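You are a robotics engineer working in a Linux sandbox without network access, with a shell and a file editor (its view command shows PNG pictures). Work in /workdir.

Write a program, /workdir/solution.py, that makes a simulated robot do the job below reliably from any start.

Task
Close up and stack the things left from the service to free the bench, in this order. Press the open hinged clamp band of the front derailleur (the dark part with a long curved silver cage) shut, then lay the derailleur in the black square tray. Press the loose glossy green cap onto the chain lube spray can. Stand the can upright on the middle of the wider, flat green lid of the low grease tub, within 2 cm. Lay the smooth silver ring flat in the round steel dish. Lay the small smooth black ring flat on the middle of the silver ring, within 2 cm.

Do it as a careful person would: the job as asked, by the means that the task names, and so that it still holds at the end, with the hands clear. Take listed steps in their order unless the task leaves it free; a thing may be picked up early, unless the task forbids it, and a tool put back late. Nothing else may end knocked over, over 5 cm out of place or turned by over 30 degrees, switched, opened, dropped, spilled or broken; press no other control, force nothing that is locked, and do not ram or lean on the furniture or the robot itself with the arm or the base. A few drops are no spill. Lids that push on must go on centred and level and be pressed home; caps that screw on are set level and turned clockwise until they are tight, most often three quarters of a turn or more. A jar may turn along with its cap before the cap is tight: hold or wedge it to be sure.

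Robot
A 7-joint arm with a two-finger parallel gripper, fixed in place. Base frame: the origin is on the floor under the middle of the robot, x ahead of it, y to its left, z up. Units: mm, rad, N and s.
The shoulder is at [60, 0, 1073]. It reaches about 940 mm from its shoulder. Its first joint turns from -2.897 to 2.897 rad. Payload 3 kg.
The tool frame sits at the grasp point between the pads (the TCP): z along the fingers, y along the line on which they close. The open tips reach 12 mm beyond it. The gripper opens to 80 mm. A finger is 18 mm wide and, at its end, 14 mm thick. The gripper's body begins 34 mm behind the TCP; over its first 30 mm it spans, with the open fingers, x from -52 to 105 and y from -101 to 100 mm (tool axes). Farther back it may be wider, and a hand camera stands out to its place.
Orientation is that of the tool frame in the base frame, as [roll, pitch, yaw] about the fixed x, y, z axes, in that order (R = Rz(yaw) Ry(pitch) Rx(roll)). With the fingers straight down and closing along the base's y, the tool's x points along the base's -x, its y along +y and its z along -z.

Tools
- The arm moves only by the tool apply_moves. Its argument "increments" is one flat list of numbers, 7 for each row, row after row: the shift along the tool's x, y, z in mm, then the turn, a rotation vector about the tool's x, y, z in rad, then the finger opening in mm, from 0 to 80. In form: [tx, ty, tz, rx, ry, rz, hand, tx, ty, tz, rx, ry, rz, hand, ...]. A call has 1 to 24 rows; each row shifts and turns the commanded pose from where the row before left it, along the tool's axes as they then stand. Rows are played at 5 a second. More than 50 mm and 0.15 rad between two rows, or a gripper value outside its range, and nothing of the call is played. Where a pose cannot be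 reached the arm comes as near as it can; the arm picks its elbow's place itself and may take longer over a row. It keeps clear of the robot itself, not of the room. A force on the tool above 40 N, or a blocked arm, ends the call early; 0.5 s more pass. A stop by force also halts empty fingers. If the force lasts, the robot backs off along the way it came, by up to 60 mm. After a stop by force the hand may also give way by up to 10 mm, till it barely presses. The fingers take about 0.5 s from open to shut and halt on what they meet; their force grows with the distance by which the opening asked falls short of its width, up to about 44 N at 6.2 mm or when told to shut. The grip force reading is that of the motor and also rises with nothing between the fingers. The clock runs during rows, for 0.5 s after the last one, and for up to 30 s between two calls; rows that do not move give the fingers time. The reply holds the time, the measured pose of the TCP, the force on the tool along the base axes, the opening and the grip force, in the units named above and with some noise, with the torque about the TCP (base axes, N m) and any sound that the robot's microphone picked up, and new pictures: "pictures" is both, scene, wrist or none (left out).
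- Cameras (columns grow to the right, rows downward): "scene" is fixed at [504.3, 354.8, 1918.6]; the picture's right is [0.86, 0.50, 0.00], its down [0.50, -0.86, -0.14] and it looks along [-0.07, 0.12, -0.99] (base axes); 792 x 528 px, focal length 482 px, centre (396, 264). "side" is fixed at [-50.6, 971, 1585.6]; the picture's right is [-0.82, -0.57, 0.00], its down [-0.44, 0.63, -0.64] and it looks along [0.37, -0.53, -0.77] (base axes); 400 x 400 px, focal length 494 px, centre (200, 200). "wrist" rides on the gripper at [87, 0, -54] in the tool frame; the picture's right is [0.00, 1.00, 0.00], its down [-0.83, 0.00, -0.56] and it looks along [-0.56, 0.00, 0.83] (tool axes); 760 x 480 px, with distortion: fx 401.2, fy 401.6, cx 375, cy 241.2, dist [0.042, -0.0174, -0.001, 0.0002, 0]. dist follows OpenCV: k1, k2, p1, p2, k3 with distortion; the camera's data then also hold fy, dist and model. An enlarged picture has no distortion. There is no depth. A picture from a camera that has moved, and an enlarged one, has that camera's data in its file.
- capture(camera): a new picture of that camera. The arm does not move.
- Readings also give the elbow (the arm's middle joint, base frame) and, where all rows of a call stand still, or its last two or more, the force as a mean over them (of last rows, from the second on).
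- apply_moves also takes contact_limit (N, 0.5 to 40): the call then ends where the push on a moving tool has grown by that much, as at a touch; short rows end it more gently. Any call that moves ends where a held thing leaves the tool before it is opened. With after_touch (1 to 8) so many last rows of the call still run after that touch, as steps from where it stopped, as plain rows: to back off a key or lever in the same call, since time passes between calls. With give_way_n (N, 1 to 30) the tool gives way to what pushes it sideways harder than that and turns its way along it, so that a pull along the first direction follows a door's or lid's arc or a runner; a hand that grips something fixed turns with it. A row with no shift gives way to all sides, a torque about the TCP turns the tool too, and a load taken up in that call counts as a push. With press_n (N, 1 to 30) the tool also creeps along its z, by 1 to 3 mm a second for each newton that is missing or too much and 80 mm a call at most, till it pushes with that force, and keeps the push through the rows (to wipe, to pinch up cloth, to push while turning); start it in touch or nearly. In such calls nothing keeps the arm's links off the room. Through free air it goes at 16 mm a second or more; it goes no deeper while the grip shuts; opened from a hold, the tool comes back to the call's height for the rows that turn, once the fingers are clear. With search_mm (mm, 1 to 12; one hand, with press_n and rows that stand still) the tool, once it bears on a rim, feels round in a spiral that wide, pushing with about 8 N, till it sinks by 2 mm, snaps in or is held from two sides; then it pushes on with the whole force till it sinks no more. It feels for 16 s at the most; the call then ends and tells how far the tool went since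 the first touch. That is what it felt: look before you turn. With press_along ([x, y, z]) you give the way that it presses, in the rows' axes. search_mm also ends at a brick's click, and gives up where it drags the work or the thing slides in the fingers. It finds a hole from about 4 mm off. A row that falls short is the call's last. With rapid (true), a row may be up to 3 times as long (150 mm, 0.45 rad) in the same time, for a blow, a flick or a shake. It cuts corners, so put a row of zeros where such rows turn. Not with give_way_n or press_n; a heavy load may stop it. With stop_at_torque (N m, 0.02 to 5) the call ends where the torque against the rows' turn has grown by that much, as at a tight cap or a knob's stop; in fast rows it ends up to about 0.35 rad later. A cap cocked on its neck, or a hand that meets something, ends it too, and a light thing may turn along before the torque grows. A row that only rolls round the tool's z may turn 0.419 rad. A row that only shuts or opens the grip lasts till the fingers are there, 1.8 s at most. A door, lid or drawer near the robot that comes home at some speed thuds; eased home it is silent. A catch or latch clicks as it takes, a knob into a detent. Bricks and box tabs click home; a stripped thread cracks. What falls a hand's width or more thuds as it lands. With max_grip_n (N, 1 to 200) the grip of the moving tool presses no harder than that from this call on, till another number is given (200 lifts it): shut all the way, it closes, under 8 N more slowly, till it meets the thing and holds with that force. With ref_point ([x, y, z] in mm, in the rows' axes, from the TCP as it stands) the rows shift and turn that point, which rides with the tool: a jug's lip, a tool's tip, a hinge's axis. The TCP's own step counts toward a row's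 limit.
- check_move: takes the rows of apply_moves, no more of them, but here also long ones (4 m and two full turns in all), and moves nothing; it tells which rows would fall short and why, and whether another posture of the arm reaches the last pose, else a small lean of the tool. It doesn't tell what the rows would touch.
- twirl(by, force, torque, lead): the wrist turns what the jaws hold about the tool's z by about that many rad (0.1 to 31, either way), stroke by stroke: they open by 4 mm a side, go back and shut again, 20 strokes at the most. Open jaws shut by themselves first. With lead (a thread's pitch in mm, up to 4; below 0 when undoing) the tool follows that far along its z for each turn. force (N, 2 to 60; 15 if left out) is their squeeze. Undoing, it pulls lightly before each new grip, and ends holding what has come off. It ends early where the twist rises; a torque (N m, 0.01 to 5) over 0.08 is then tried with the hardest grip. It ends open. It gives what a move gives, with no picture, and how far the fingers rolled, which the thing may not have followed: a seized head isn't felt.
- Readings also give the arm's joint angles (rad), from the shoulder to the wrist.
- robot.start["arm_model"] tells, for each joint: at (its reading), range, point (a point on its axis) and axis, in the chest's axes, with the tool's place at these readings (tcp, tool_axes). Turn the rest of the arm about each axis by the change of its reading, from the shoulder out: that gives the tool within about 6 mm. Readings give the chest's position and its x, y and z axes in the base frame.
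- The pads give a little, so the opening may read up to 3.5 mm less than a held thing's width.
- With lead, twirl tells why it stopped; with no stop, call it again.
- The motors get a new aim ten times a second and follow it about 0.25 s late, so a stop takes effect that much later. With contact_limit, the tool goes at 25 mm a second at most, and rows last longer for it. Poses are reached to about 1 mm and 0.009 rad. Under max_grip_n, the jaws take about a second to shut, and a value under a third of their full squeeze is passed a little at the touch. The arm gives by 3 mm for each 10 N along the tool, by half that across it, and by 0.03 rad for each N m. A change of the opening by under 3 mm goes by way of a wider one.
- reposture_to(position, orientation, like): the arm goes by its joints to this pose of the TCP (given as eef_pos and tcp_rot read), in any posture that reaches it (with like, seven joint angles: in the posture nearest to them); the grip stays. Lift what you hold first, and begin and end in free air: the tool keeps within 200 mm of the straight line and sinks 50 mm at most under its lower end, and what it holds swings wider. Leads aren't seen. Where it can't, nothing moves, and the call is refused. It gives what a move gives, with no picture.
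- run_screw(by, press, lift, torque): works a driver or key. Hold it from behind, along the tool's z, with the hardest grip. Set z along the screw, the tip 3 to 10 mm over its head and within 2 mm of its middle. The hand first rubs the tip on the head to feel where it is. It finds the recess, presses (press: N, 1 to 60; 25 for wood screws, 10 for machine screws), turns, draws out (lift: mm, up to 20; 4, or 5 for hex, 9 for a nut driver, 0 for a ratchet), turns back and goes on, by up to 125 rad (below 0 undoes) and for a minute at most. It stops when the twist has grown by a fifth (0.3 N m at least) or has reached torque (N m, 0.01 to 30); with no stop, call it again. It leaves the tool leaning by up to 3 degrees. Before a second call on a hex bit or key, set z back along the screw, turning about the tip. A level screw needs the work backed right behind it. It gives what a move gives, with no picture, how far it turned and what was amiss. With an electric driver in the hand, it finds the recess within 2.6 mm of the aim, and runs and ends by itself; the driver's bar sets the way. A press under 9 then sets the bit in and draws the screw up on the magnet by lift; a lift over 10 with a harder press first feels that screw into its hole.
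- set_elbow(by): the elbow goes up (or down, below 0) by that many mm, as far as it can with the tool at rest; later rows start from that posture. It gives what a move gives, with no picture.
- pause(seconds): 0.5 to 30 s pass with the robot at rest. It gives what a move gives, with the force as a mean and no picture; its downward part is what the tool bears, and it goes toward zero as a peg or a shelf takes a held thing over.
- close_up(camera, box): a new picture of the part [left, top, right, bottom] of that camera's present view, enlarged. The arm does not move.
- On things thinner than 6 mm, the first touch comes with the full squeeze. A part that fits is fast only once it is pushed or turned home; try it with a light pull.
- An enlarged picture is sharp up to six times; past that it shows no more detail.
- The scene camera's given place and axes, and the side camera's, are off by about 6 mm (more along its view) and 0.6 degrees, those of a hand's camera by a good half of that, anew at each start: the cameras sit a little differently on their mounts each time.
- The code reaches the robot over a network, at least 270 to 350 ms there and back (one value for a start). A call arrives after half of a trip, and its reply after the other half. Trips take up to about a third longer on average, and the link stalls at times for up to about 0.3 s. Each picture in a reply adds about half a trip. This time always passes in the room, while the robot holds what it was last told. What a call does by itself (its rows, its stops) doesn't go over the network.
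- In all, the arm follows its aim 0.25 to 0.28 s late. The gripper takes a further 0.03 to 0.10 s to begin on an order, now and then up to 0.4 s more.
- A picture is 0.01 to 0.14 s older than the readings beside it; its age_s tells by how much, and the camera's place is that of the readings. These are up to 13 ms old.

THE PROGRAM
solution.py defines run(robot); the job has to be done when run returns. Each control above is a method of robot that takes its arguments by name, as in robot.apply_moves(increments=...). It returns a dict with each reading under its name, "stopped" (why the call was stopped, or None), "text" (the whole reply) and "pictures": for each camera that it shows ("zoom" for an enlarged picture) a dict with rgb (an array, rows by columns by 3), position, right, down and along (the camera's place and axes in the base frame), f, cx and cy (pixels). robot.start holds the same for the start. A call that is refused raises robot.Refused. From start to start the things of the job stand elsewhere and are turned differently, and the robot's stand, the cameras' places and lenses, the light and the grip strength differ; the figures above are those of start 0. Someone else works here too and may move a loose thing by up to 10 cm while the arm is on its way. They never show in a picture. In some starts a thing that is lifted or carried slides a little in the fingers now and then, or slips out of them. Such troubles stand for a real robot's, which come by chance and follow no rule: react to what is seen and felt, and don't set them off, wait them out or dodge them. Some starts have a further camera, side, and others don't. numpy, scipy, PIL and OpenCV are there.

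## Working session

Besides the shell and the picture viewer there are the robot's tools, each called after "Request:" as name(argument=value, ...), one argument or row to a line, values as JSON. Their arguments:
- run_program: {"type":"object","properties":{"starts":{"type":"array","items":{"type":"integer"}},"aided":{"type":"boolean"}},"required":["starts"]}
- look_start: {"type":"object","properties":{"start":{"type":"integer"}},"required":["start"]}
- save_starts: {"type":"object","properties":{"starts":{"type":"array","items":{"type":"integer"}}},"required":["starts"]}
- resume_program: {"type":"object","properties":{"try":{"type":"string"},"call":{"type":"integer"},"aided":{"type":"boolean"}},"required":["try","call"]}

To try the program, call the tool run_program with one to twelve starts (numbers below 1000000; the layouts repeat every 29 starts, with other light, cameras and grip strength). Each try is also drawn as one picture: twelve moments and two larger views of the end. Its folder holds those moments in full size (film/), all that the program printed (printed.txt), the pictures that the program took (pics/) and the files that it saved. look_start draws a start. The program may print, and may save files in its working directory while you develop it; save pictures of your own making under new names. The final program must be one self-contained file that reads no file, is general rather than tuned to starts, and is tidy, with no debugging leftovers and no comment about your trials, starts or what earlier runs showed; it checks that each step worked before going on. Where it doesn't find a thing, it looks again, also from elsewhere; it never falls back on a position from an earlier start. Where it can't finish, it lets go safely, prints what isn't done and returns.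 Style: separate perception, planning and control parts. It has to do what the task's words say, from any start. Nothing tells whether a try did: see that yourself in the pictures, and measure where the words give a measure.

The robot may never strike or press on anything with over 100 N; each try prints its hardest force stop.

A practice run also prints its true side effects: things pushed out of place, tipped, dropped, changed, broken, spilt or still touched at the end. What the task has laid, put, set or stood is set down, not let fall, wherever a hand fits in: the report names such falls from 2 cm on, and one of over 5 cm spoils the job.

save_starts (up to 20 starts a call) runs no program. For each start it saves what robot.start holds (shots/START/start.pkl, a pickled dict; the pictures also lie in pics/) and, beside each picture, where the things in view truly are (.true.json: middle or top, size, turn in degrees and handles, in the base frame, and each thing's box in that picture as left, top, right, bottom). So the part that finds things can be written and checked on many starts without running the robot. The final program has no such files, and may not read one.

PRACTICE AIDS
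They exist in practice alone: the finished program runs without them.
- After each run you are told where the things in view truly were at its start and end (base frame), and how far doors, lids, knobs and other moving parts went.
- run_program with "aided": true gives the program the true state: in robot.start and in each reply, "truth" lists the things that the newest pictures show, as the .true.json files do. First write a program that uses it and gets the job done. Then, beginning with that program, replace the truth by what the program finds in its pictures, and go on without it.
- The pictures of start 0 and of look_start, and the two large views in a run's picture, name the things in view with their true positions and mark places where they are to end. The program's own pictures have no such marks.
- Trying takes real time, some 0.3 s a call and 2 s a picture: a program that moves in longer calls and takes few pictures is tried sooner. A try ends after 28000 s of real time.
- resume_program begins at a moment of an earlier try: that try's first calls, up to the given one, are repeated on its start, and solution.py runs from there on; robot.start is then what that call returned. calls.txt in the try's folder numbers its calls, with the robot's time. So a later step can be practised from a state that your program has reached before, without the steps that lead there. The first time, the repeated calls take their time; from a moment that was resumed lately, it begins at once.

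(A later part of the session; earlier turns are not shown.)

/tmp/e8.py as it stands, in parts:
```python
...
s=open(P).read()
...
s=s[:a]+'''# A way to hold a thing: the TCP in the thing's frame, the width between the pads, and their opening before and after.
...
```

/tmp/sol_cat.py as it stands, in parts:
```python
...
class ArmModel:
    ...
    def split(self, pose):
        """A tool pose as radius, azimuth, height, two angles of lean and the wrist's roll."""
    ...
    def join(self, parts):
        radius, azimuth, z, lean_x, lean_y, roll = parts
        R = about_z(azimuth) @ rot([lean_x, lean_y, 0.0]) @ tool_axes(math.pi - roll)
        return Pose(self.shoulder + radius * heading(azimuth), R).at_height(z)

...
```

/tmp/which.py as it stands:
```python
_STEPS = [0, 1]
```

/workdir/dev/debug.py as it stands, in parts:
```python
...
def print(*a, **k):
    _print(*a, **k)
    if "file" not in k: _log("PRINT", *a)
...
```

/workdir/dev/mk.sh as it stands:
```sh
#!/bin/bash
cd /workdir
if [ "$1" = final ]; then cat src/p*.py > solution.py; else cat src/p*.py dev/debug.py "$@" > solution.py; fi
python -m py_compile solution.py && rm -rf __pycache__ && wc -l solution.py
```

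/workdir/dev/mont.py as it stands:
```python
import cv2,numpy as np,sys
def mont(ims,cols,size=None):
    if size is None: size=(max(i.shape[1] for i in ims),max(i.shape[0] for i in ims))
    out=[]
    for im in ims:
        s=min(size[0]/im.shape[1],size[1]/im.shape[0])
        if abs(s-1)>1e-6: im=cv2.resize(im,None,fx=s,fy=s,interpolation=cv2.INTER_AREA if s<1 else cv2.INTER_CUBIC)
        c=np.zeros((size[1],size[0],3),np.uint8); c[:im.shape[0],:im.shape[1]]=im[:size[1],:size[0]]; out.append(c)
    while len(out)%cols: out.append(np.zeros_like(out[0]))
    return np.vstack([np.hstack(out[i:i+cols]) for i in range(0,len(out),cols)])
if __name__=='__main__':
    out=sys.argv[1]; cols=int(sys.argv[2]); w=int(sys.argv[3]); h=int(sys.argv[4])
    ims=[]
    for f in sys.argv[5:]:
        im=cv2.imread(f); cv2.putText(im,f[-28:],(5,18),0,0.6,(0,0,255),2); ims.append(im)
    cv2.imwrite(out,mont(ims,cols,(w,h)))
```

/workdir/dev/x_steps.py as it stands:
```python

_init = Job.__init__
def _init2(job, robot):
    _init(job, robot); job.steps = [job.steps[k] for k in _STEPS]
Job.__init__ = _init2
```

Request:
run_program(
  starts=[106,107,108,109,110,111,112,113,114,115,116,117],
)

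```text
start 106: the program ran to its end; ended at 473 s after 204 calls; force stops 0; side effects: none; picture: runs/039_start106/film.png
truly, at the start (base frame, mm): derailleur clamp band middle [362.0, -510.0, 798.0], turned to 100.0 degrees (shut 0.0, open 100.0); front derailleur middle [394.0, -540.0, 778.0], turned -94.0 degrees; gear tray top [281.0, -726.0, 763.0], turned 54.0 degrees; chain lube can middle [808.0, 127.0, 841.0], turned 178.0 degrees; grease tub lid middle [711.0, -201.0, 802.0], turned -135.0 degrees; headset cup middle [416.0, -402.0, 766.0], turned -96.0 degrees; parts dish top [456.0, -261.0, 774.0], turned 144.0 degrees; headset spacer middle [320.0, -353.0, 765.0], turned -173.0 degrees; steel parts dish middle [456.0, -261.0, 781.0], turned 144.0 degrees; lid middle [601.0, -120.0, 783.0], turned -135.0 degrees
truly, at the end (base frame, mm): derailleur clamp band middle [269.0, -706.0, 790.0], turned to -0.0 degrees (shut 0.0, open 100.0); front derailleur middle [279.0, -731.0, 782.0], turned -66.0 degrees; gear tray top [281.0, -726.0, 763.0], turned 54.0 degrees; chain lube can middle [712.0, -201.0, 890.0], turned 147.0 degrees; grease tub lid middle [711.0, -201.0, 802.0], turned -135.0 degrees; headset cup middle [456.0, -262.0, 780.0], turned -81.0 degrees; parts dish top [456.0, -261.0, 774.0], turned 144.0 degrees; headset spacer middle [455.0, -262.0, 791.0], turned -171.0 degrees; lid middle [712.0, -201.0, 962.0], turned -150.0 degrees; grease tub middle [711.0, -201.0, 782.0], turned -135.0 degrees; tyre lever middle [820.0, -308.0, 764.0], turned -51.0 degrees; tyre lever middle [850.0, -286.0, 764.0], turned -44.0 degrees; tyre lever middle [880.0, -264.0, 764.0], turned -37.0 degrees; bell lever middle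 [915.0, -183.0, 777.0], turned to -0.0 degrees (shut 0.0, open 20.0); steel parts dish middle [456.0, -261.0, 781.0], turned 144.0 degrees; left pedal middle [679.0, -424.0, 772.0], turned -123.0 degrees
truly, parts that move: derailleur clamp band turns from 0 (shut) to 100 (open) degrees: 100 at the start, -0 to 100 on the way, -0 at the end; bell lever turns from 0 (shut) to 20 (open) degrees: -0 at the start, -0 to -0 on the way, -0 at the end; left pedal spindle turns from 0 (shut) to 360 (open) degrees: -0 at the start, -0 to -0 on the way, -0 at the end; lamp key slides from 0 (shut) to 2 (open) mm: -0 at the start, -0 to -0 on the way, -0 at the end; derailleur cage slides from 0 (shut) to 12 (open) mm: -0 at the start, -0 to -0 on the way, -0 at the end; derailleur cable arm turns from 0 (shut) to 25 (open) degrees: -0 at the start, -0 to -0 on the way, -0 at the end; kickstand foot slides from 0 (shut) to 40 (open) mm: 0 at the start, 0 to 0 on the way, 0 at the end; kickstand lock collar turns from 0 (shut) to 180 (open) degrees: -0 at the start, -0 to -0 on the way, -0 at the end
All steps are done.

start 107: the program ran to its end; ended at 504 s after 206 calls; force stops 0; side effects: none; picture: runs/039_start107/film.png
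truly, at the start (base frame, mm): derailleur clamp band middle [550.0, 399.0, 798.0], turned to 100.0 degrees (shut 0.0, open 100.0); front derailleur middle [581.0, 430.0, 778.0], turned -8.0 degrees; gear tray top [739.0, 325.0, 763.0], turned -41.0 degrees; chain lube can middle [49.0, 690.0, 841.0], turned 146.0 degrees; grease tub lid middle [237.0, 746.0, 802.0], turned -45.0 degrees; headset cup middle [481.0, 542.0, 766.0], turned 149.0 degrees; parts dish top [357.0, 599.0, 774.0], turned 34.0 degrees; headset spacer middle [407.0, 373.0, 765.0], turned 54.0 degrees; derailleur cage middle [613.0, 410.0, 802.0], slid to -0.0 (shut 0.0, open 12.0)
truly, at the end (base frame, mm): derailleur clamp band middle [725.0, 334.0, 790.0], turned to -0.0 degrees (shut 0.0, open 100.0); front derailleur middle [751.0, 343.0, 782.0], turned 20.0 degrees; gear tray top [740.0, 325.0, 763.0], turned -41.0 degrees; chain lube can middle [238.0, 747.0, 890.0], turned 71.0 degrees; grease tub lid middle [237.0, 746.0, 802.0], turned -45.0 degrees; headset cup middle [357.0, 599.0, 780.0], turned 155.0 degrees; parts dish top [357.0, 599.0, 774.0], turned 34.0 degrees; headset spacer middle [358.0, 600.0, 791.0], turned 69.0 degrees; lid middle [238.0, 747.0, 962.0], turned -105.0 degrees; grease tub middle [237.0, 746.0, 782.0], turned -45.0 degrees; steel parts dish middle [357.0, 599.0, 781.0], turned 34.0 degrees; tyre lever middle [344.0, 856.0, 764.0], turned 39.0 degrees; tyre lever middle [322.0, 886.0, 764.0], turned 46.0 degrees; tyre lever middle [300.0, 916.0, 764.0], turned 53.0 degrees; bell lever middle [218.0, 950.0, 777.0], turned to -0.0 degrees (shut 0.0, open 20.0); left pedal middle [460.0, 714.0, 772.0], turned -33.0 degrees
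truly, parts that move: derailleur clamp band turns from 0 (shut) to 100 (open) degrees: 100 at the start, -0 to 100 on the way, -0 at the end; derailleur cage slides from 0 (shut) to 12 (open) mm: -0 at the start, -0 to -0 on the way, -0 at the end; derailleur cable arm turns from 0 (shut) to 25 (open) degrees: -0 at the start, -0 to -0 on the way, -0 at the end; left pedal spindle turns from 0 (shut) to 360 (open) degrees: -0 at the start, -0 to -0 on the way, -0 at the end; bell lever turns from 0 (shut) to 20 (open) degrees: -0 at the start, -0 to -0 on the way, -0 at the end; kickstand foot slides from 0 (shut) to 40 (open) mm: 0 at the start, 0 to 0 on the way, 0 at the end; kickstand lock collar turns from 0 (shut) to 180 (open) degrees: -0 at the start, -0 to -0 on the way, -0 at the end; right pedal spindle turns from 0 (shut) to 360 (open) degrees: -0 at the start, -0 to -0 on the way, -0 at the end
All steps are done.

start 108: the program ran to its end; ended at 524 s after 216 calls; force stops 0; side effects: none; picture: runs/039_start108/film.png
truly, at the start (base frame, mm): derailleur clamp band middle [636.0, 207.0, 798.0], turned to 100.0 degrees (shut 0.0, open 100.0); front derailleur middle [679.0, 216.0, 778.0], turned -40.0 degrees; gear tray top [857.0, 174.0, 763.0], turned 125.0 degrees; chain lube can middle [108.0, 746.0, 841.0], turned 31.0 degrees; grease tub lid middle [343.0, 569.0, 802.0], turned -45.0 degrees; headset cup middle [550.0, 337.0, 766.0], turned -132.0 degrees; parts dish top [392.0, 392.0, 774.0], turned -141.0 degrees; headset spacer middle [580.0, 146.0, 765.0], turned 4.0 degrees; lid middle [262.0, 460.0, 783.0], turned -45.0 degrees; steel parts dish middle [392.0, 392.0, 781.0], turned -141.0 degrees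; grease tub middle [343.0, 569.0, 782.0], turned -45.0 degrees; left pedal middle [566.0, 537.0, 772.0], turned -33.0 degrees
truly, at the end (base frame, mm): derailleur clamp band middle [813.0, 177.0, 790.0], turned to -0.0 degrees (shut 0.0, open 100.0); front derailleur middle [841.0, 174.0, 782.0], turned -5.0 degrees; gear tray top [857.0, 174.0, 763.0], turned 125.0 degrees; chain lube can middle [344.0, 571.0, 890.0], turned 0.0 degrees; grease tub lid middle [343.0, 569.0, 802.0], turned -45.0 degrees; headset cup middle [392.0, 393.0, 780.0], turned -100.0 degrees; parts dish top [392.0, 392.0, 774.0], turned -140.0 degrees; headset spacer middle [391.0, 393.0, 791.0], turned 36.0 degrees; lid middle [344.0, 571.0, 962.0], turned -62.0 degrees; grease tub middle [343.0, 569.0, 782.0], turned -45.0 degrees; steel parts dish middle [392.0, 392.0, 781.0], turned -140.0 degrees; tyre lever middle [450.0, 679.0, 764.0], turned 39.0 degrees; tyre lever middle [428.0, 709.0, 764.0], turned 46.0 degrees; bell lever middle [324.0, 773.0, 777.0], turned to -0.0 degrees (shut 0.0, open 20.0); tyre lever middle [406.0, 739.0, 764.0], turned 53.0 degrees; left pedal middle [566.0, 537.0, 772.0], turned -33.0 degrees
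truly, parts that move: derailleur clamp band turns from 0 (shut) to 100 (open) degrees: 100 at the start, -0 to 100 on the way, -0 at the end; left pedal spindle turns from 0 (shut) to 360 (open) degrees: -0 at the start, -0 to -0 on the way, -0 at the end; derailleur cage slides from 0 (shut) to 12 (open) mm: -0 at the start, -0 to -0 on the way, -0 at the end; derailleur cable arm turns from 0 (shut) to 25 (open) degrees: -0 at the start, -0 to -0 on the way, -0 at the end; right pedal spindle turns from 0 (shut) to 360 (open) degrees: -0 at the start, -0 to -0 on the way, -0 at the end; bell lever turns from 0 (shut) to 20 (open) degrees: -0 at the start, -0 to -0 on the way, -0 at the end; lamp key slides from 0 (shut) to 2 (open) mm: -0 at the start, -0 to -0 on the way, -0 at the end; kickstand foot slides from 0 (shut) to 40 (open) mm: 0 at the start, 0 to 0 on the way, 0 at the end
All steps are done.

start 109: the program ran to its end; ended at 505 s after 208 calls; force stops 0; side effects: none; picture: runs/039_start109/film.png
truly, at the start (base frame, mm): derailleur clamp band middle [686.0, -60.0, 798.0], turned to 100.0 degrees (shut 0.0, open 100.0); front derailleur middle [727.0, -77.0, 778.0], turned -74.0 degrees; gear tray top [765.0, -307.0, 763.0], turned -116.0 degrees; chain lube can middle [544.0, 648.0, 841.0], turned 155.0 degrees; grease tub lid middle [695.0, 360.0, 802.0], turned -90.0 degrees; headset cup middle [548.0, -53.0, 766.0], turned 136.0 degrees; parts dish top [653.0, 157.0, 774.0], turned -86.0 degrees; headset spacer middle [521.0, 109.0, 765.0], turned -127.0 degrees; lid middle [560.0, 340.0, 783.0], turned -90.0 degrees; steel parts dish middle [653.0, 157.0, 781.0], turned -86.0 degrees; grease tub middle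 [695.0, 360.0, 782.0], turned -90.0 degrees
truly, at the end (base frame, mm): derailleur clamp band middle [763.0, -298.0, 790.0], turned to -0.0 degrees (shut 0.0, open 100.0); front derailleur middle [777.0, -320.0, 782.0], turned -57.0 degrees; gear tray top [765.0, -307.0, 763.0], turned -116.0 degrees; chain lube can middle [695.0, 360.0, 890.0], turned 126.0 degrees; grease tub lid middle [695.0, 360.0, 802.0], turned -90.0 degrees; headset cup middle [653.0, 158.0, 780.0], turned 151.0 degrees; parts dish top [653.0, 157.0, 774.0], turned -86.0 degrees; headset spacer middle [653.0, 158.0, 791.0], turned -126.0 degrees; lid middle [695.0, 360.0, 962.0], turned -59.0 degrees; grease tub middle [695.0, 360.0, 782.0], turned -90.0 degrees; tyre lever middle [848.0, 362.0, 764.0], turned -6.0 degrees; tyre lever middle [854.0, 399.0, 764.0], turned 1.0 degrees; steel parts dish middle [653.0, 157.0, 781.0], turned -86.0 degrees; bell lever middle [826.0, 518.0, 777.0], turned to -0.0 degrees (shut 0.0, open 20.0); tyre lever middle [860.0, 435.0, 764.0], turned 8.0 degrees; bicycle bell middle [874.0, 535.0, 782.0], turned -70.0 degrees
truly, parts that move: derailleur clamp band turns from 0 (shut) to 100 (open) degrees: 100 at the start, -0 to 100 on the way, -0 at the end; bell lever turns from 0 (shut) to 20 (open) degrees: -0 at the start, -0 to -0 on the way, -0 at the end; left pedal spindle turns from 0 (shut) to 360 (open) degrees: -0 at the start, -0 to -0 on the way, -0 at the end; derailleur cage slides from 0 (shut) to 12 (open) mm: -0 at the start, -0 to -0 on the way, -0 at the end; derailleur cable arm turns from 0 (shut) to 25 (open) degrees: -0 at the start, -0 to -0 on the way, -0 at the end; kickstand foot slides from 0 (shut) to 40 (open) mm: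 0 at the start, 0 to 0 on the way, 0 at the end; kickstand lock collar turns from 0 (shut) to 180 (open) degrees: -0 at the start, -0 to -0 on the way, -0 at the end; lamp key slides from 0 (shut) to 2 (open) mm: -0 at the start, -0 to -0 on the way, -0 at the end
All steps are done.

start 110: the program ran to its end; ended at 570 s after 240 calls; force stops 1, the hardest at 40 N; side effects: none; picture: runs/039_start110/film.png
truly, at the start (base frame, mm): derailleur clamp band middle [601.0, -84.0, 798.0], turned to 100.0 degrees (shut 0.0, open 100.0); front derailleur middle [631.0, -115.0, 778.0], turned -98.0 degrees; gear tray top [758.0, -302.0, 763.0], turned -89.0 degrees; chain lube can middle [539.0, 701.0, 841.0], turned -20.0 degrees; grease tub lid middle [695.0, 410.0, 802.0], turned -90.0 degrees; headset cup middle [654.0, 20.0, 766.0], turned -100.0 degrees; parts dish top [655.0, 240.0, 774.0], turned -90.0 degrees; headset spacer middle [559.0, 113.0, 765.0], turned -95.0 degrees; lid middle [560.0, 390.0, 783.0], turned -90.0 degrees
truly, at the end (base frame, mm): derailleur clamp band middle [751.0, -294.0, 790.0], turned to -0.0 degrees (shut 0.0, open 100.0); front derailleur middle [775.0, -307.0, 782.0], turned -29.0 degrees; gear tray top [759.0, -302.0, 763.0], turned -89.0 degrees; chain lube can middle [697.0, 410.0, 890.0], turned -50.0 degrees; grease tub lid middle [695.0, 410.0, 802.0], turned -90.0 degrees; headset cup middle [654.0, 239.0, 780.0], turned -85.0 degrees; parts dish top [655.0, 240.0, 774.0], turned -90.0 degrees; headset spacer middle [655.0, 241.0, 791.0], turned -80.0 degrees; lid middle [697.0, 410.0, 962.0], turned -45.0 degrees; grease tub middle [695.0, 410.0, 782.0], turned -90.0 degrees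; steel parts dish middle [655.0, 240.0, 781.0], turned -90.0 degrees; tyre lever middle [848.0, 412.0, 764.0], turned -6.0 degrees; tyre lever middle [854.0, 449.0, 764.0], turned 1.0 degrees; tyre lever middle [860.0, 485.0, 764.0], turned 8.0 degrees; left pedal middle [830.0, 230.0, 772.0], turned -78.0 degrees; bell lever middle [826.0, 568.0, 777.0], turned to -0.0 degrees (shut 0.0, open 20.0)
truly, parts that move: derailleur clamp band turns from 0 (shut) to 100 (open) degrees: 100 at the start, -0 to 100 on the way, -0 at the end; derailleur cage slides from 0 (shut) to 12 (open) mm: -0 at the start, -0 to -0 on the way, -0 at the end; derailleur cable arm turns from 0 (shut) to 25 (open) degrees: -0 at the start, -0 to -0 on the way, -0 at the end; left pedal spindle turns from 0 (shut) to 360 (open) degrees: -0 at the start, -0 to -0 on the way, -0 at the end; kickstand foot slides from 0 (shut) to 40 (open) mm: 0 at the start, 0 to 0 on the way, 0 at the end; bell lever turns from 0 (shut) to 20 (open) degrees: -0 at the start, -0 to -0 on the way, -0 at the end; kickstand lock collar turns from 0 (shut) to 180 (open) degrees: -0 at the start, -0 to -0 on the way, -0 at the end; lamp key slides from 0 (shut) to 2 (open) mm: -0 at the start, -0 to -0 on the way, -0 at the end
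lay the black ring on the silver ring: stopped in row 1: the force on the tool passed its limit at 40 N (the readings are from after the stop); the commanded pose is now the measured one
All steps are done.

start 111: the program ran to its end; ended at 735 s after 307 calls; force stops 0; side effects: none; picture: runs/039_start111/film.png
truly, at the start (base frame, mm): derailleur clamp band middle [593.0, 147.0, 798.0], turned to 100.0 degrees (shut 0.0, open 100.0); front derailleur middle [614.0, 186.0, 778.0], turned 11.0 degrees; gear tray top [835.0, 72.0, 763.0], turned -145.0 degrees; chain lube can middle [123.0, 704.0, 841.0], turned -109.0 degrees; grease tub lid middle [272.0, 499.0, 802.0], turned -45.0 degrees; headset cup middle [474.0, 88.0, 766.0], turned 80.0 degrees; parts dish top [396.0, 355.0, 774.0], turned -139.0 degrees; headset spacer middle [351.0, 176.0, 765.0], turned 128.0 degrees; derailleur cage middle [649.0, 178.0, 802.0], slid to -0.0 (shut 0.0, open 12.0); steel parts dish middle [396.0, 355.0, 781.0], turned -139.0 degrees; derailleur cable arm middle [629.0, 273.0, 798.0], turned to -0.0 degrees (shut 0.0, open 25.0)
truly, at the end (base frame, mm): derailleur clamp band middle [814.0, 56.0, 790.0], turned to 0.0 degrees (shut 0.0, open 100.0); front derailleur middle [841.0, 63.0, 782.0], turned 15.0 degrees; gear tray top [835.0, 72.0, 763.0], turned -145.0 degrees; chain lube can middle [273.0, 497.0, 890.0], turned -124.0 degrees; grease tub lid middle [272.0, 499.0, 802.0], turned -45.0 degrees; headset cup middle [396.0, 354.0, 780.0], turned 82.0 degrees; parts dish top [396.0, 355.0, 774.0], turned -139.0 degrees; headset spacer middle [396.0, 355.0, 791.0], turned 144.0 degrees; lid middle [273.0, 497.0, 962.0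], turned -63.0 degrees; grease tub middle [272.0, 499.0, 782.0], turned -45.0 degrees; steel parts dish middle [396.0, 355.0, 781.0], turned -139.0 degrees; tyre lever middle [379.0, 608.0, 764.0], turned 39.0 degrees; tyre lever middle [357.0, 638.0, 764.0], turned 46.0 degrees; tyre lever middle [335.0, 668.0, 764.0], turned 53.0 degrees; left pedal middle [495.0, 467.0, 772.0], turned -33.0 degrees; bell lever middle [253.0, 703.0, 777.0], turned to -0.0 degrees (shut 0.0, open 20.0)
truly, parts that move: derailleur clamp band turns from 0 (shut) to 100 (open) degrees: 100 at the start, -0 to 100 on the way, 0 at the end; derailleur cage slides from 0 (shut) to 12 (open) mm: -0 at the start, -0 to -0 on the way, -0 at the end; derailleur cable arm turns from 0 (shut) to 25 (open) degrees: -0 at the start, -0 to -0 on the way, -0 at the end; left pedal spindle turns from 0 (shut) to 360 (open) degrees: -0 at the start, -0 to -0 on the way, -0 at the end; bell lever turns from 0 (shut) to 20 (open) degrees: -0 at the start, -0 to -0 on the way, -0 at the end; right pedal spindle turns from 0 (shut) to 360 (open) degrees: -0 at the start, -0 to -0 on the way, -0 at the end; lamp key slides from 0 (shut) to 2 (open) mm: -0 at the start, -0 to -0 on the way, -0 at the end; kickstand foot slides from 0 (shut) to 40 (open) mm: 0 at the start, 0 to 0 on the way, 0 at the end
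press the cap onto the can: stopped in row 11: the held thing left the tool; the commanded pose is now the measured one
press the cap onto the can: stopped in row 8: the held thing left the tool; the commanded pose is now the measured one
lay the silver ring in the dish: the fingers did not close on the silver ring
All steps are done.

start 112: the program ran to its end; ended at 796 s after 333 calls; force stops 0; side effects: none; picture: runs/039_start112/film.png
truly, at the start (base frame, mm): derailleur clamp band middle [718.0, -81.0, 798.0], turned to 100.0 degrees (shut 0.0, open 100.0); front derailleur middle [691.0, -47.0, 778.0], turned 76.0 degrees; gear tray top [791.0, -240.0, 763.0], turned 170.0 degrees; chain lube can middle [662.0, 670.0, 841.0], turned 161.0 degrees; grease tub lid middle [695.0, 460.0, 802.0], turned -90.0 degrees; headset cup middle [510.0, 153.0, 766.0], turned 78.0 degrees; parts dish top [674.0, 294.0, 774.0], turned -21.0 degrees; headset spacer middle [505.0, 71.0, 765.0], turned -1.0 degrees; derailleur cable arm middle [619.0, 4.0, 798.0], turned to -0.0 degrees (shut 0.0, open 25.0)
truly, at the end (base frame, mm): derailleur clamp band middle [758.0, -270.0, 790.0], turned to 0.1 degrees (shut 0.0, open 100.0); front derailleur middle [779.0, -253.0, 782.0], turned 40.0 degrees; gear tray top [791.0, -240.0, 763.0], turned 170.0 degrees; chain lube can middle [696.0, 460.0, 890.0], turned 119.0 degrees; grease tub lid middle [695.0, 460.0, 802.0], turned -90.0 degrees; headset cup middle [674.0, 294.0, 780.0], turned 77.0 degrees; parts dish top [674.0, 294.0, 774.0], turned -21.0 degrees; headset spacer middle [674.0, 296.0, 791.0], turned 14.0 degrees; lid middle [696.0, 460.0, 962.0], turned -13.0 degrees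; grease tub middle [695.0, 460.0, 782.0], turned -90.0 degrees; steel parts dish middle [674.0, 294.0, 781.0], turned -21.0 degrees; tyre lever middle [848.0, 462.0, 764.0], turned -6.0 degrees; tyre lever middle [854.0, 499.0, 764.0], turned 1.0 degrees; tyre lever middle [860.0, 535.0, 764.0], turned 8.0 degrees; left pedal middle [830.0, 280.0, 772.0], turned -78.0 degrees; bell lever middle [826.0, 618.0, 777.0], turned to -0.0 degrees (shut 0.0, open 20.0)
truly, parts that move: derailleur clamp band turns from 0 (shut) to 100 (open) degrees: 100 at the start, -0 to 100 on the way, 0.1 at the end; derailleur cable arm turns from 0 (shut) to 25 (open) degrees: -0 at the start, -0 to -0 on the way, -0 at the end; derailleur cage slides from 0 (shut) to 12 (open) mm: -0 at the start, -0 to -0 on the way, -0 at the end; left pedal spindle turns from 0 (shut) to 360 (open) degrees: -0 at the start, -0 to -0 on the way, -0 at the end; kickstand foot slides from 0 (shut) to 40 (open) mm: 0 at the start, 0 to 0 on the way, 0 at the end; bell lever turns from 0 (shut) to 20 (open) degrees: -0 at the start, -0 to -0 on the way, -0 at the end; lamp key slides from 0 (shut) to 2 (open) mm: -0 at the start, -0 to -0 on the way, -0 at the end; kickstand lock collar turns from 0 (shut) to 180 (open) degrees: -0 at the start, -0 to -0 on the way, -0 at the end
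press the cap onto the can: the green cap did not come to rest where it should
stand the can on the grease tub: the capped spray can did not come to rest where it should
All steps are done.

start 113: the program ran to its end; ended at 717 s after 272 calls; force stops 1, the hardest at 45 N; side effects: none; picture: runs/039_start113/film.png
truly, at the start (base frame, mm): derailleur clamp band middle [698.0, 3.0, 798.0], turned to 100.0 degrees (shut 0.0, open 100.0); front derailleur middle [686.0, 46.0, 778.0], turned 53.0 degrees; gear tray top [757.0, -248.0, 763.0], turned 97.0 degrees; chain lube can middle [692.0, 608.0, 841.0], turned -125.0 degrees; grease tub lid middle [695.0, 410.0, 802.0], turned -90.0 degrees; headset cup middle [524.0, 136.0, 766.0], turned 113.0 degrees; parts dish top [655.0, 240.0, 774.0], turned -90.0 degrees; headset spacer middle [546.0, -67.0, 765.0], turned 6.0 degrees; lid middle [560.0, 390.0, 783.0], turned -90.0 degrees; steel parts dish middle [655.0, 240.0, 781.0], turned -90.0 degrees; derailleur cable arm middle [640.0, 121.0, 798.0], turned to -0.0 degrees (shut 0.0, open 25.0); grease tub middle [695.0, 410.0, 782.0], turned -90.0 degrees; derailleur cage middle [719.0, 64.0, 802.0], slid to -0.0 (shut 0.0, open 12.0)
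truly, at the end (base frame, mm): derailleur clamp band middle [729.0, -250.0, 790.0], turned to -0.0 degrees (shut 0.0, open 100.0); front derailleur middle [754.0, -260.0, 782.0], turned -23.0 degrees; gear tray top [757.0, -248.0, 763.0], turned 97.0 degrees; chain lube can middle [562.0, 391.0, 841.0], turned 160.0 degrees; grease tub lid middle [695.0, 410.0, 802.0], turned -90.0 degrees; headset cup middle [524.0, 136.0, 766.0], turned 113.0 degrees; parts dish top [655.0, 240.0, 774.0], turned -90.0 degrees; headset spacer middle [546.0, -67.0, 765.0], turned 6.0 degrees
truly, parts that move: derailleur clamp band turns from 0 (shut) to 100 (open) degrees: 100 at the start, -0 to 100 on the way, -0 at the end; derailleur cable arm turns from 0 (shut) to 25 (open) degrees: -0 at the start, -0 to -0 on the way, -0 at the end; derailleur cage slides from 0 (shut) to 12 (open) mm: -0 at the start, -0 to -0 on the way, -0 at the end; left pedal spindle turns from 0 (shut) to 360 (open) degrees: -0 at the start, -0 to -0 on the way, -0 at the end; right pedal spindle turns from 0 (shut) to 360 (open) degrees: -0 at the start, -0 to -0 on the way, -0 at the end; bell lever turns from 0 (shut) to 20 (open) degrees: -0 at the start, -0 to -0 on the way, -0 at the end; kickstand foot slides from 0 (shut) to 40 (open) mm: 0 at the start, 0 to 0 on the way, 0 at the end; kickstand lock collar turns from 0 (shut) to 180 (open) degrees: -0 at the start, -0 to -0 on the way, -0 at the end
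press the cap onto the can: the green cap did not come to rest where it should
freeing the hand: stopped in row 8: the force on the tool passed its limit at 45 N (the readings are from after the stop); the commanded pose is now the measured one
Stopping: the spray can was not found
Not done: press the cap onto the can; stand the can on the grease tub; lay the silver ring in the dish; lay the black ring on the silver ring

start 114: the program ran to its end; ended at 491 s after 208 calls; force stops 0; side effects: none; picture: runs/039_start114/film.png
truly, at the start (base frame, mm): derailleur clamp band middle [557.0, 464.0, 798.0], turned to 100.0 degrees (shut 0.0, open 100.0); front derailleur middle [513.0, 467.0, 778.0], turned 125.0 degrees; gear tray top [730.0, 352.0, 763.0], turned -64.0 degrees; chain lube can middle [75.0, 752.0, 841.0], turned -54.0 degrees; grease tub lid middle [201.0, 781.0, 802.0], turned -45.0 degrees; headset cup middle [416.0, 544.0, 766.0], turned 69.0 degrees; parts dish top [297.0, 649.0, 774.0], turned 133.0 degrees; headset spacer middle [378.0, 432.0, 765.0], turned -124.0 degrees; lid middle [120.0, 672.0, 783.0], turned -45.0 degrees
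truly, at the end (base frame, mm): derailleur clamp band middle [734.0, 337.0, 790.0], turned to -0.0 degrees (shut 0.0, open 100.0); front derailleur middle [732.0, 364.0, 782.0], turned 96.0 degrees; gear tray top [731.0, 352.0, 763.0], turned -64.0 degrees; chain lube can middle [201.0, 781.0, 890.0], turned 6.0 degrees; grease tub lid middle [201.0, 781.0, 802.0], turned -45.0 degrees; headset cup middle [297.0, 649.0, 780.0], turned 69.0 degrees; parts dish top [297.0, 649.0, 774.0], turned 133.0 degrees; headset spacer middle [296.0, 649.0, 791.0], turned -124.0 degrees; lid middle [201.0, 781.0, 962.0], turned 15.0 degrees; grease tub middle [201.0, 781.0, 782.0], turned -45.0 degrees; steel parts dish middle [297.0, 649.0, 781.0], turned 133.0 degrees; left pedal middle [424.0, 750.0, 772.0], turned -33.0 degrees; tyre lever middle [308.0, 891.0, 764.0], turned 39.0 degrees; left pedal spindle middle [471.0, 719.0, 772.0], turned to -0.0 degrees (shut 0.0, open 360.0); tyre lever middle [286.0, 921.0, 764.0], turned 46.0 degrees; tyre lever middle [264.0, 951.0, 764.0], turned 53.0 degrees
truly, parts that move: derailleur clamp band turns from 0 (shut) to 100 (open) degrees: 100 at the start, -0 to 100 on the way, -0 at the end; derailleur cable arm turns from 0 (shut) to 25 (open) degrees: -0 at the start, -0 to -0 on the way, -0 at the end; derailleur cage slides from 0 (shut) to 12 (open) mm: -0 at the start, -0 to -0 on the way, -0 at the end; left pedal spindle turns from 0 (shut) to 360 (open) degrees: -0 at the start, -0 to -0 on the way, -0 at the end; bell lever turns from 0 (shut) to 20 (open) degrees: -0 at the start, -0 to -0 on the way, -0 at the end; kickstand foot slides from 0 (shut) to 40 (open) mm: 0 at the start, 0 to 0 on the way, 0 at the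 end; kickstand lock collar turns from 0 (shut) to 180 (open) degrees: -0 at the start, -0 to -0 on the way, -0 at the end
All steps are done.

start 115: the program ran to its end; ended at 548 s after 221 calls; force stops 0; side effects: none; picture: runs/039_start115/film.png
truly, at the start (base frame, mm): derailleur clamp band middle [564.0, -28.0, 798.0], turned to 100.0 degrees (shut 0.0, open 100.0); front derailleur middle [609.0, -28.0, 778.0], turned -52.0 degrees; gear tray top [741.0, -290.0, 763.0], turned 170.0 degrees; chain lube can middle [497.0, 724.0, 841.0], turned -81.0 degrees; grease tub lid middle [645.0, 410.0, 802.0], turned -90.0 degrees; headset cup middle [459.0, 34.0, 766.0], turned 11.0 degrees; parts dish top [549.0, 231.0, 774.0], turned -117.0 degrees; headset spacer middle [551.0, 91.0, 765.0], turned -3.0 degrees; lid middle [510.0, 390.0, 783.0], turned -90.0 degrees; steel parts dish middle [549.0, 231.0, 781.0], turned -117.0 degrees
truly, at the end (base frame, mm): derailleur clamp band middle [717.0, -287.0, 790.0], turned to 0.0 degrees (shut 0.0, open 100.0); front derailleur middle [740.0, -301.0, 782.0], turned -30.0 degrees; gear tray top [741.0, -290.0, 763.0], turned 170.0 degrees; chain lube can middle [647.0, 409.0, 890.0], turned -111.0 degrees; grease tub lid middle [645.0, 410.0, 802.0], turned -90.0 degrees; headset cup middle [549.0, 230.0, 780.0], turned 26.0 degrees; parts dish top [549.0, 231.0, 774.0], turned -117.0 degrees; headset spacer middle [550.0, 230.0, 791.0], turned 11.0 degrees; lid middle [647.0, 409.0, 962.0], turned -30.0 degrees; grease tub middle [645.0, 410.0, 782.0], turned -90.0 degrees; steel parts dish middle [549.0, 231.0, 781.0], turned -117.0 degrees; tyre lever middle [798.0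, 412.0, 764.0], turned -6.0 degrees; tyre lever middle [804.0, 448.0, 764.0], turned 1.0 degrees; tyre lever middle [810.0, 485.0, 764.0], turned 8.0 degrees; left pedal middle [780.0, 230.0, 772.0], turned -78.0 degrees; bell lever middle [776.0, 567.0, 777.0], turned to -0.0 degrees (shut 0.0, open 20.0)
truly, parts that move: derailleur clamp band turns from 0 (shut) to 100 (open) degrees: 100 at the start, -0 to 100 on the way, 0 at the end; bell lever turns from 0 (shut) to 20 (open) degrees: -0 at the start, -0 to -0 on the way, -0 at the end; left pedal spindle turns from 0 (shut) to 360 (open) degrees: -0 at the start, -0 to -0 on the way, -0 at the end; derailleur cable arm turns from 0 (shut) to 25 (open) degrees: -0 at the start, -0 to -0 on the way, -0 at the end; derailleur cage slides from 0 (shut) to 12 (open) mm: -0 at the start, -0 to -0 on the way, -0 at the end; kickstand foot slides from 0 (shut) to 40 (open) mm: 0 at the start, 0 to 0 on the way, 0 at the end; kickstand lock collar turns from 0 (shut) to 180 (open) degrees: -0 at the start, -0 to -0 on the way, -0 at the end; right pedal spindle turns from 0 (shut) to 360 (open) degrees: -0 at the start, -0 to -0 on the way, -0 at the end
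All steps are done.

start 116: the program ran to its end; ended at 466 s after 191 calls; force stops 0; side effects: none; picture: runs/039_start116/film.png
truly, at the start (base frame, mm): derailleur clamp band middle [569.0, 411.0, 798.0], turned to 100.0 degrees (shut 0.0, open 100.0); front derailleur middle [525.0, 406.0, 778.0], turned 134.0 degrees; gear tray top [728.0, 289.0, 763.0], turned 64.0 degrees; chain lube can middle [312.0, 670.0, 841.0], turned 77.0 degrees; grease tub lid middle [237.0, 746.0, 802.0], turned -45.0 degrees; headset cup middle [462.0, 552.0, 766.0], turned 40.0 degrees; parts dish top [295.0, 491.0, 774.0], turned 46.0 degrees; headset spacer middle [405.0, 384.0, 765.0], turned 177.0 degrees; lid middle [156.0, 636.0, 783.0], turned -45.0 degrees; steel parts dish middle [295.0, 491.0, 781.0], turned 46.0 degrees; grease tub middle [237.0, 746.0, 782.0], turned -45.0 degrees
truly, at the end (base frame, mm): derailleur clamp band middle [737.0, 313.0, 790.0], turned to -0.0 degrees (shut 0.0, open 100.0); front derailleur middle [718.0, 294.0, 782.0], turned -136.0 degrees; gear tray top [729.0, 290.0, 763.0], turned 64.0 degrees; chain lube can middle [238.0, 748.0, 890.0], turned 92.0 degrees; grease tub lid middle [237.0, 746.0, 802.0], turned -45.0 degrees; headset cup middle [295.0, 491.0, 780.0], turned 55.0 degrees; parts dish top [295.0, 491.0, 774.0], turned 46.0 degrees; headset spacer middle [295.0, 491.0, 791.0], turned -168.0 degrees; lid middle [238.0, 748.0, 962.0], turned -45.0 degrees; grease tub middle [237.0, 746.0, 782.0], turned -45.0 degrees; tyre lever middle [344.0, 856.0, 764.0], turned 39.0 degrees; tyre lever middle [322.0, 886.0, 764.0], turned 46.0 degrees; left pedal middle [460.0, 714.0, 772.0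], turned -33.0 degrees; tyre lever middle [300.0, 916.0, 764.0], turned 53.0 degrees; steel parts dish middle [295.0, 491.0, 781.0], turned 46.0 degrees; bell lever middle [218.0, 950.0, 777.0], turned to -0.0 degrees (shut 0.0, open 20.0)
truly, parts that move: derailleur clamp band turns from 0 (shut) to 100 (open) degrees: 100 at the start, -0 to 100 on the way, -0 at the end; derailleur cable arm turns from 0 (shut) to 25 (open) degrees: -0 at the start, -0 to -0 on the way, -0 at the end; derailleur cage slides from 0 (shut) to 12 (open) mm: -0 at the start, -0 to -0 on the way, -0 at the end; left pedal spindle turns from 0 (shut) to 360 (open) degrees: -0 at the start, -0 to -0 on the way, -0 at the end; kickstand foot slides from 0 (shut) to 40 (open) mm: 0 at the start, 0 to 0 on the way, 0 at the end; kickstand lock collar turns from 0 (shut) to 180 (open) degrees: -0 at the start, -0 to -0 on the way, -0 at the end; bell lever turns from 0 (shut) to 20 (open) degrees: -0 at the start, -0 to -0 on the way, -0 at the end; right pedal spindle turns from 0 (shut) to 360 (open) degrees: -0 at the start, -0 to -0 on the way, -0 at the end
All steps are done.

start 117: the program ran to its end; ended at 537 s after 228 calls; force stops 0; side effects: none; picture: runs/039_start117/film.png
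truly, at the start (base frame, mm): derailleur clamp band middle [412.0, -450.0, 798.0], turned to 100.0 degrees (shut 0.0, open 100.0); front derailleur middle [417.0, -494.0, 778.0], turned -137.0 degrees; gear tray top [310.0, -693.0, 763.0], turned 40.0 degrees; chain lube can middle [940.0, -6.0, 841.0], turned 137.0 degrees; grease tub lid middle [781.0, -202.0, 802.0], turned -135.0 degrees; headset cup middle [506.0, -420.0, 766.0], turned 17.0 degrees; parts dish top [598.0, -288.0, 774.0], turned 174.0 degrees; headset spacer middle [556.0, -466.0, 765.0], turned 21.0 degrees; derailleur cage middle [382.0, -506.0, 802.0], slid to -0.0 (shut 0.0, open 12.0); derailleur cable arm middle [450.0, -575.0, 798.0], turned to -0.0 degrees (shut 0.0, open 25.0); steel parts dish middle [598.0, -288.0, 781.0], turned 174.0 degrees
truly, at the end (base frame, mm): derailleur clamp band middle [301.0, -670.0, 790.0], turned to -0.0 degrees (shut 0.0, open 100.0); front derailleur middle [306.0, -697.0, 782.0], turned -80.0 degrees; gear tray top [310.0, -693.0, 763.0], turned 40.0 degrees; chain lube can middle [782.0, -202.0, 890.0], turned 92.0 degrees; grease tub lid middle [781.0, -202.0, 802.0], turned -135.0 degrees; headset cup middle [599.0, -288.0, 780.0], turned 31.0 degrees; parts dish top [598.0, -289.0, 774.0], turned 175.0 degrees; headset spacer middle [598.0, -289.0, 791.0], turned 36.0 degrees; lid middle [782.0, -202.0, 962.0], turned -91.0 degrees; grease tub middle [781.0, -202.0, 782.0], turned -135.0 degrees; steel parts dish middle [598.0, -289.0, 781.0], turned 175.0 degrees; tyre lever middle [891.0, -308.0, 764.0], turned -51.0 degrees; tyre lever middle [921.0, -286.0, 764.0], turned -44.0 degrees; tyre lever middle [951.0, -265.0, 764.0],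 turned -37.0 degrees; left pedal middle [750.0, -424.0, 772.0], turned -123.0 degrees; bell lever middle [985.0, -183.0, 777.0], turned to -0.0 degrees (shut 0.0, open 20.0)
truly, parts that move: derailleur clamp band turns from 0 (shut) to 100 (open) degrees: 100 at the start, -0 to 100 on the way, -0 at the end; derailleur cage slides from 0 (shut) to 12 (open) mm: -0 at the start, -0 to -0 on the way, -0 at the end; derailleur cable arm turns from 0 (shut) to 25 (open) degrees: -0 at the start, -0 to -0 on the way, -0 at the end; left pedal spindle turns from 0 (shut) to 360 (open) degrees: -0 at the start, -0 to -0 on the way, -0 at the end; bell lever turns from 0 (shut) to 20 (open) degrees: -0 at the start, -0 to -0 on the way, -0 at the end; lamp key slides from 0 (shut) to 2 (open) mm: -0 at the start, -0 to -0 on the way, -0 at the end; kickstand foot slides from 0 (shut) to 40 (open) mm: 0 at the start, 0 to 0 on the way, 0 at the end; kickstand lock collar turns from 0 (shut) to 180 (open) degrees: -0 at the start, -0 to -0 on the way, -0 at the end
All steps are done.
```

```bash
cd /workdir && cat > dev/calls.py <<'E'
import sys,glob
run=sys.argv[1]; a,b=int(sys.argv[2]),int(sys.argv[3])
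pics=[f.split('/')[-1][:-4] for f in sorted(glob.glob(f'/workdir/runs/{run}/pics/*.png')) if '/000' not in f]
k=0; t0=0; out=[]
for l in open(f'/workdir/runs/{run}/calls.txt'):
    p=l.split()
    if not p[0].isdigit(): continue
    n,t,name=int(p[0]),float(p[1]),p[3]; s=name[:5] if name!='apply_moves' else ''
    if name=='capture': s=pics[k]; k+=1
    if a<=n<=b: out.append('%d:%s(%.1f)'%(n,s,t-t0))
    t0=t
print(' '.join(out))
E
python dev/calls.py 039_start113 85 160; python dev/calls.py 039_start112 85 260
```

```text
85:repos(1.6) 86:(1.1) 87:110_wrist(0.3) 88:(9.6) 89:(2.9) 90:(1.5) 91:115_wrist(0.3) 92:(4.7) 93:(1.0) 94:118_wrist(0.4) 95:(6.5) 96:(3.2) 97:repos(1.5) 98:(3.1) 99:124_wrist(0.4) 100:(3.4) 101:(1.0) 102:(2.9) 103:(2.7) 104:(1.4) 105:(2.1) 106:(3.4) 107:(4.7) 108:(1.1) 109:136_wrist(0.3) 110:(2.7) 111:(1.9) 112:(1.2) 113:(1.3) 114:(1.0) 115:pause(2.8) 116:(2.5) 117:(1.2) 118:(1.0) 119:(1.1) 120:(1.5) 121:(1.5) 122:(1.6) 123:pause(2.8) 124:(2.7) 125:(4.2) 126:(2.3) 127:pause(2.8) 128:(1.4) 129:(1.7) 130:(2.0) 131:(1.3) 132:(1.3) 133:(5.7) 134:(2.5) 135:(1.1) 136:166_wrist(0.3) 137:(8.7) 138:(1.9) 139:(1.0) 140:170_wrist(0.4) 141:171_scene(3.9) 142:(7.5) 143:173_wrist(0.3) 144:174_side(4.5) 145:(7.4) 146:(1.0) 147:178_wrist(0.4) 148:(3.2) 149:(3.0) 150:repos(1.5) 151:(1.1) 152:183_wrist(0.3) 153:(1.5) 154:185_wrist(0.3) 155:(6.2) 156:(5.7) 157:set_e(1.9) 158:(1.0) 159:191_scene(0.4) 160:(12.3)
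85:(1.7) 86:(1.8) 87:(1.6) 88:(1.1) 89:111_wrist(0.3) 90:(4.5) 91:(5.6) 92:(3.3) 93:(1.0) 94:117_wrist(0.3) 95:(3.3) 96:(2.7) 97:(1.1) 98:121_wrist(0.3) 99:(11.1) 100:repos(1.6) 101:(3.1) 102:126_wrist(0.3) 103:(3.5) 104:(2.8) 105:(2.6) 106:(1.5) 107:(2.0) 108:(3.5) 109:(5.3) 110:(1.1) 111:136_wrist(0.3) 112:(2.6) 113:(1.8) 114:(1.3) 115:(1.2) 116:(1.1) 117:pause(2.8) 118:(2.2) 119:(1.0) 120:(2.1) 121:(1.5) 122:(1.4) 123:pause(2.8) 124:(2.9) 125:(4.6) 126:(1.6) 127:(5.8) 128:(1.3) 129:(3.8) 130:(1.7) 131:(2.1) 132:(1.2) 133:(2.3) 134:(5.6) 135:(2.7) 136:(1.0) 137:165_wrist(0.5) 138:(8.9) 139:(2.1) 140:(1.0) 141:170_wrist(0.3) 142:(8.2) 143:(1.0) 144:173_wrist(0.3) 145:(5.0) 146:(1.1) 147:176_wrist(0.3) 148:(11.4) 149:(3.1) 150:180_wrist(0.3) 151:(7.2) 152:(1.3) 153:(2.8) 154:(2.5) 155:(1.5) 156:(2.0) 157:(3.6) 158:(5.4) 159:(1.1) 160:191_wrist(0.4) 161:(2.6) 162:(1.9) 163:(1.2) 164:(1.3) 165:(1.1) 166:pause(2.8) 167:(2.2) 168:(1.1) 169:(3.0) 170:(3.8) 171:(1.7) 172:(2.1) 173:(1.3) 174:(2.3) 175:set_e(1.4) 176:repos(1.7) 177:(5.7) 178:(3.3) 179:set_e(1.3) 180:repos(1.5) 181:(1.0) 182:215_wrist(0.3) 183:(4.2) 184:(1.0) 185:218_wrist(0.5) 186:(5.9) 187:(1.0) 188:222_wrist(0.5) 189:(6.0) 190:(5.7) 191:(3.4) 192:repos(1.8) 193:(1.4) 194:229_wrist(0.4) 195:(2.5) 196:(1.0) 197:(3.0) 198:(2.4) 199:(1.5) 200:(2.0) 201:(1.8) 202:(3.9) 203:(1.0) 204:239_wrist(0.3) 205:(2.5) 206:241_wrist(0.3) 207:(2.9) 208:(2.0) 209:(1.3) 210:(1.4) 211:(1.5) 212:(1.4) 213:(1.5) 214:pause(2.7) 215:(2.1) 216:(3.8) 217:(1.8) 218:(3.7) 219:(1.7) 220:(2.0) 221:(1.2) 222:(1.3) 223:(6.8) 224:(3.4) 225:repos(1.7) 226:(1.0) 227:264_wrist(0.4) 228:(6.5) 229:266_wrist(0.3) 230:(5.6) 231:(1.0) 232:269_wrist(0.4) 233:(11.2) 234:(3.2) 235:repos(1.7) 236:(1.5) 237:275_wrist(0.3) 238:(3.1) 239:(1.1) 240:(2.9) 241:(3.0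) 242:(1.5) 243:(2.0) 244:(1.9) 245:(3.9) 246:(1.0) 247:285_wrist(0.4) 248:(2.7) 249:(1.8) 250:(1.2) 251:(1.5) 252:(1.0) 253:(3.0) 254:(1.4) 255:(2.2) 256:(1.4) 257:set_e(1.8) 258:repos(1.7) 259:(5.6) 260:(1.7)
```

```bash
cd /workdir && python dev/mont.py view/m1.png 2 700 442 runs/039_start113/pics/{136,166,183}_wrist.png runs/039_start112/pics/{136,191,239}_wrist.png
```

```text
(no output)
```

View /workdir/view/m1.png

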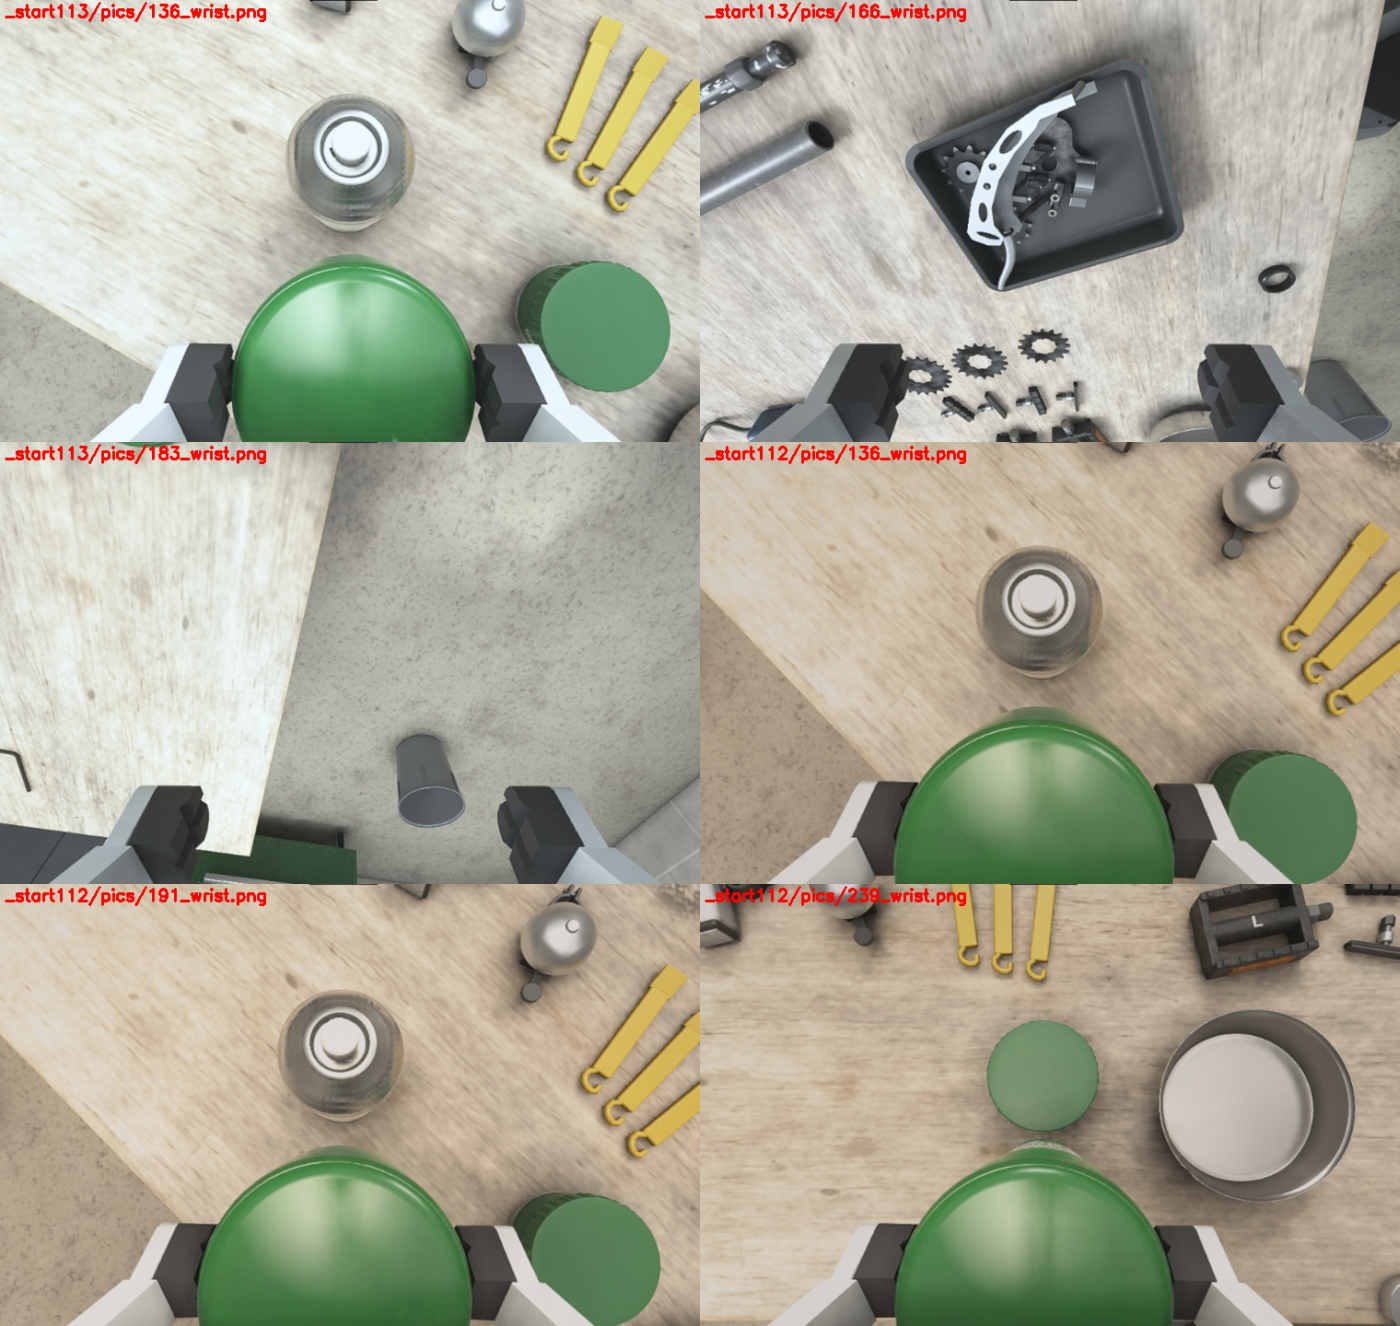

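```bash
cd /workdir && cp solution.py /tmp/final_v2.py && echo '_STEPS = [0, 1, 2, 3]' > /tmp/which.py && dev/mk.sh dev/x_steps.py /tmp/which.py
```

```text
1921 solution.py
```

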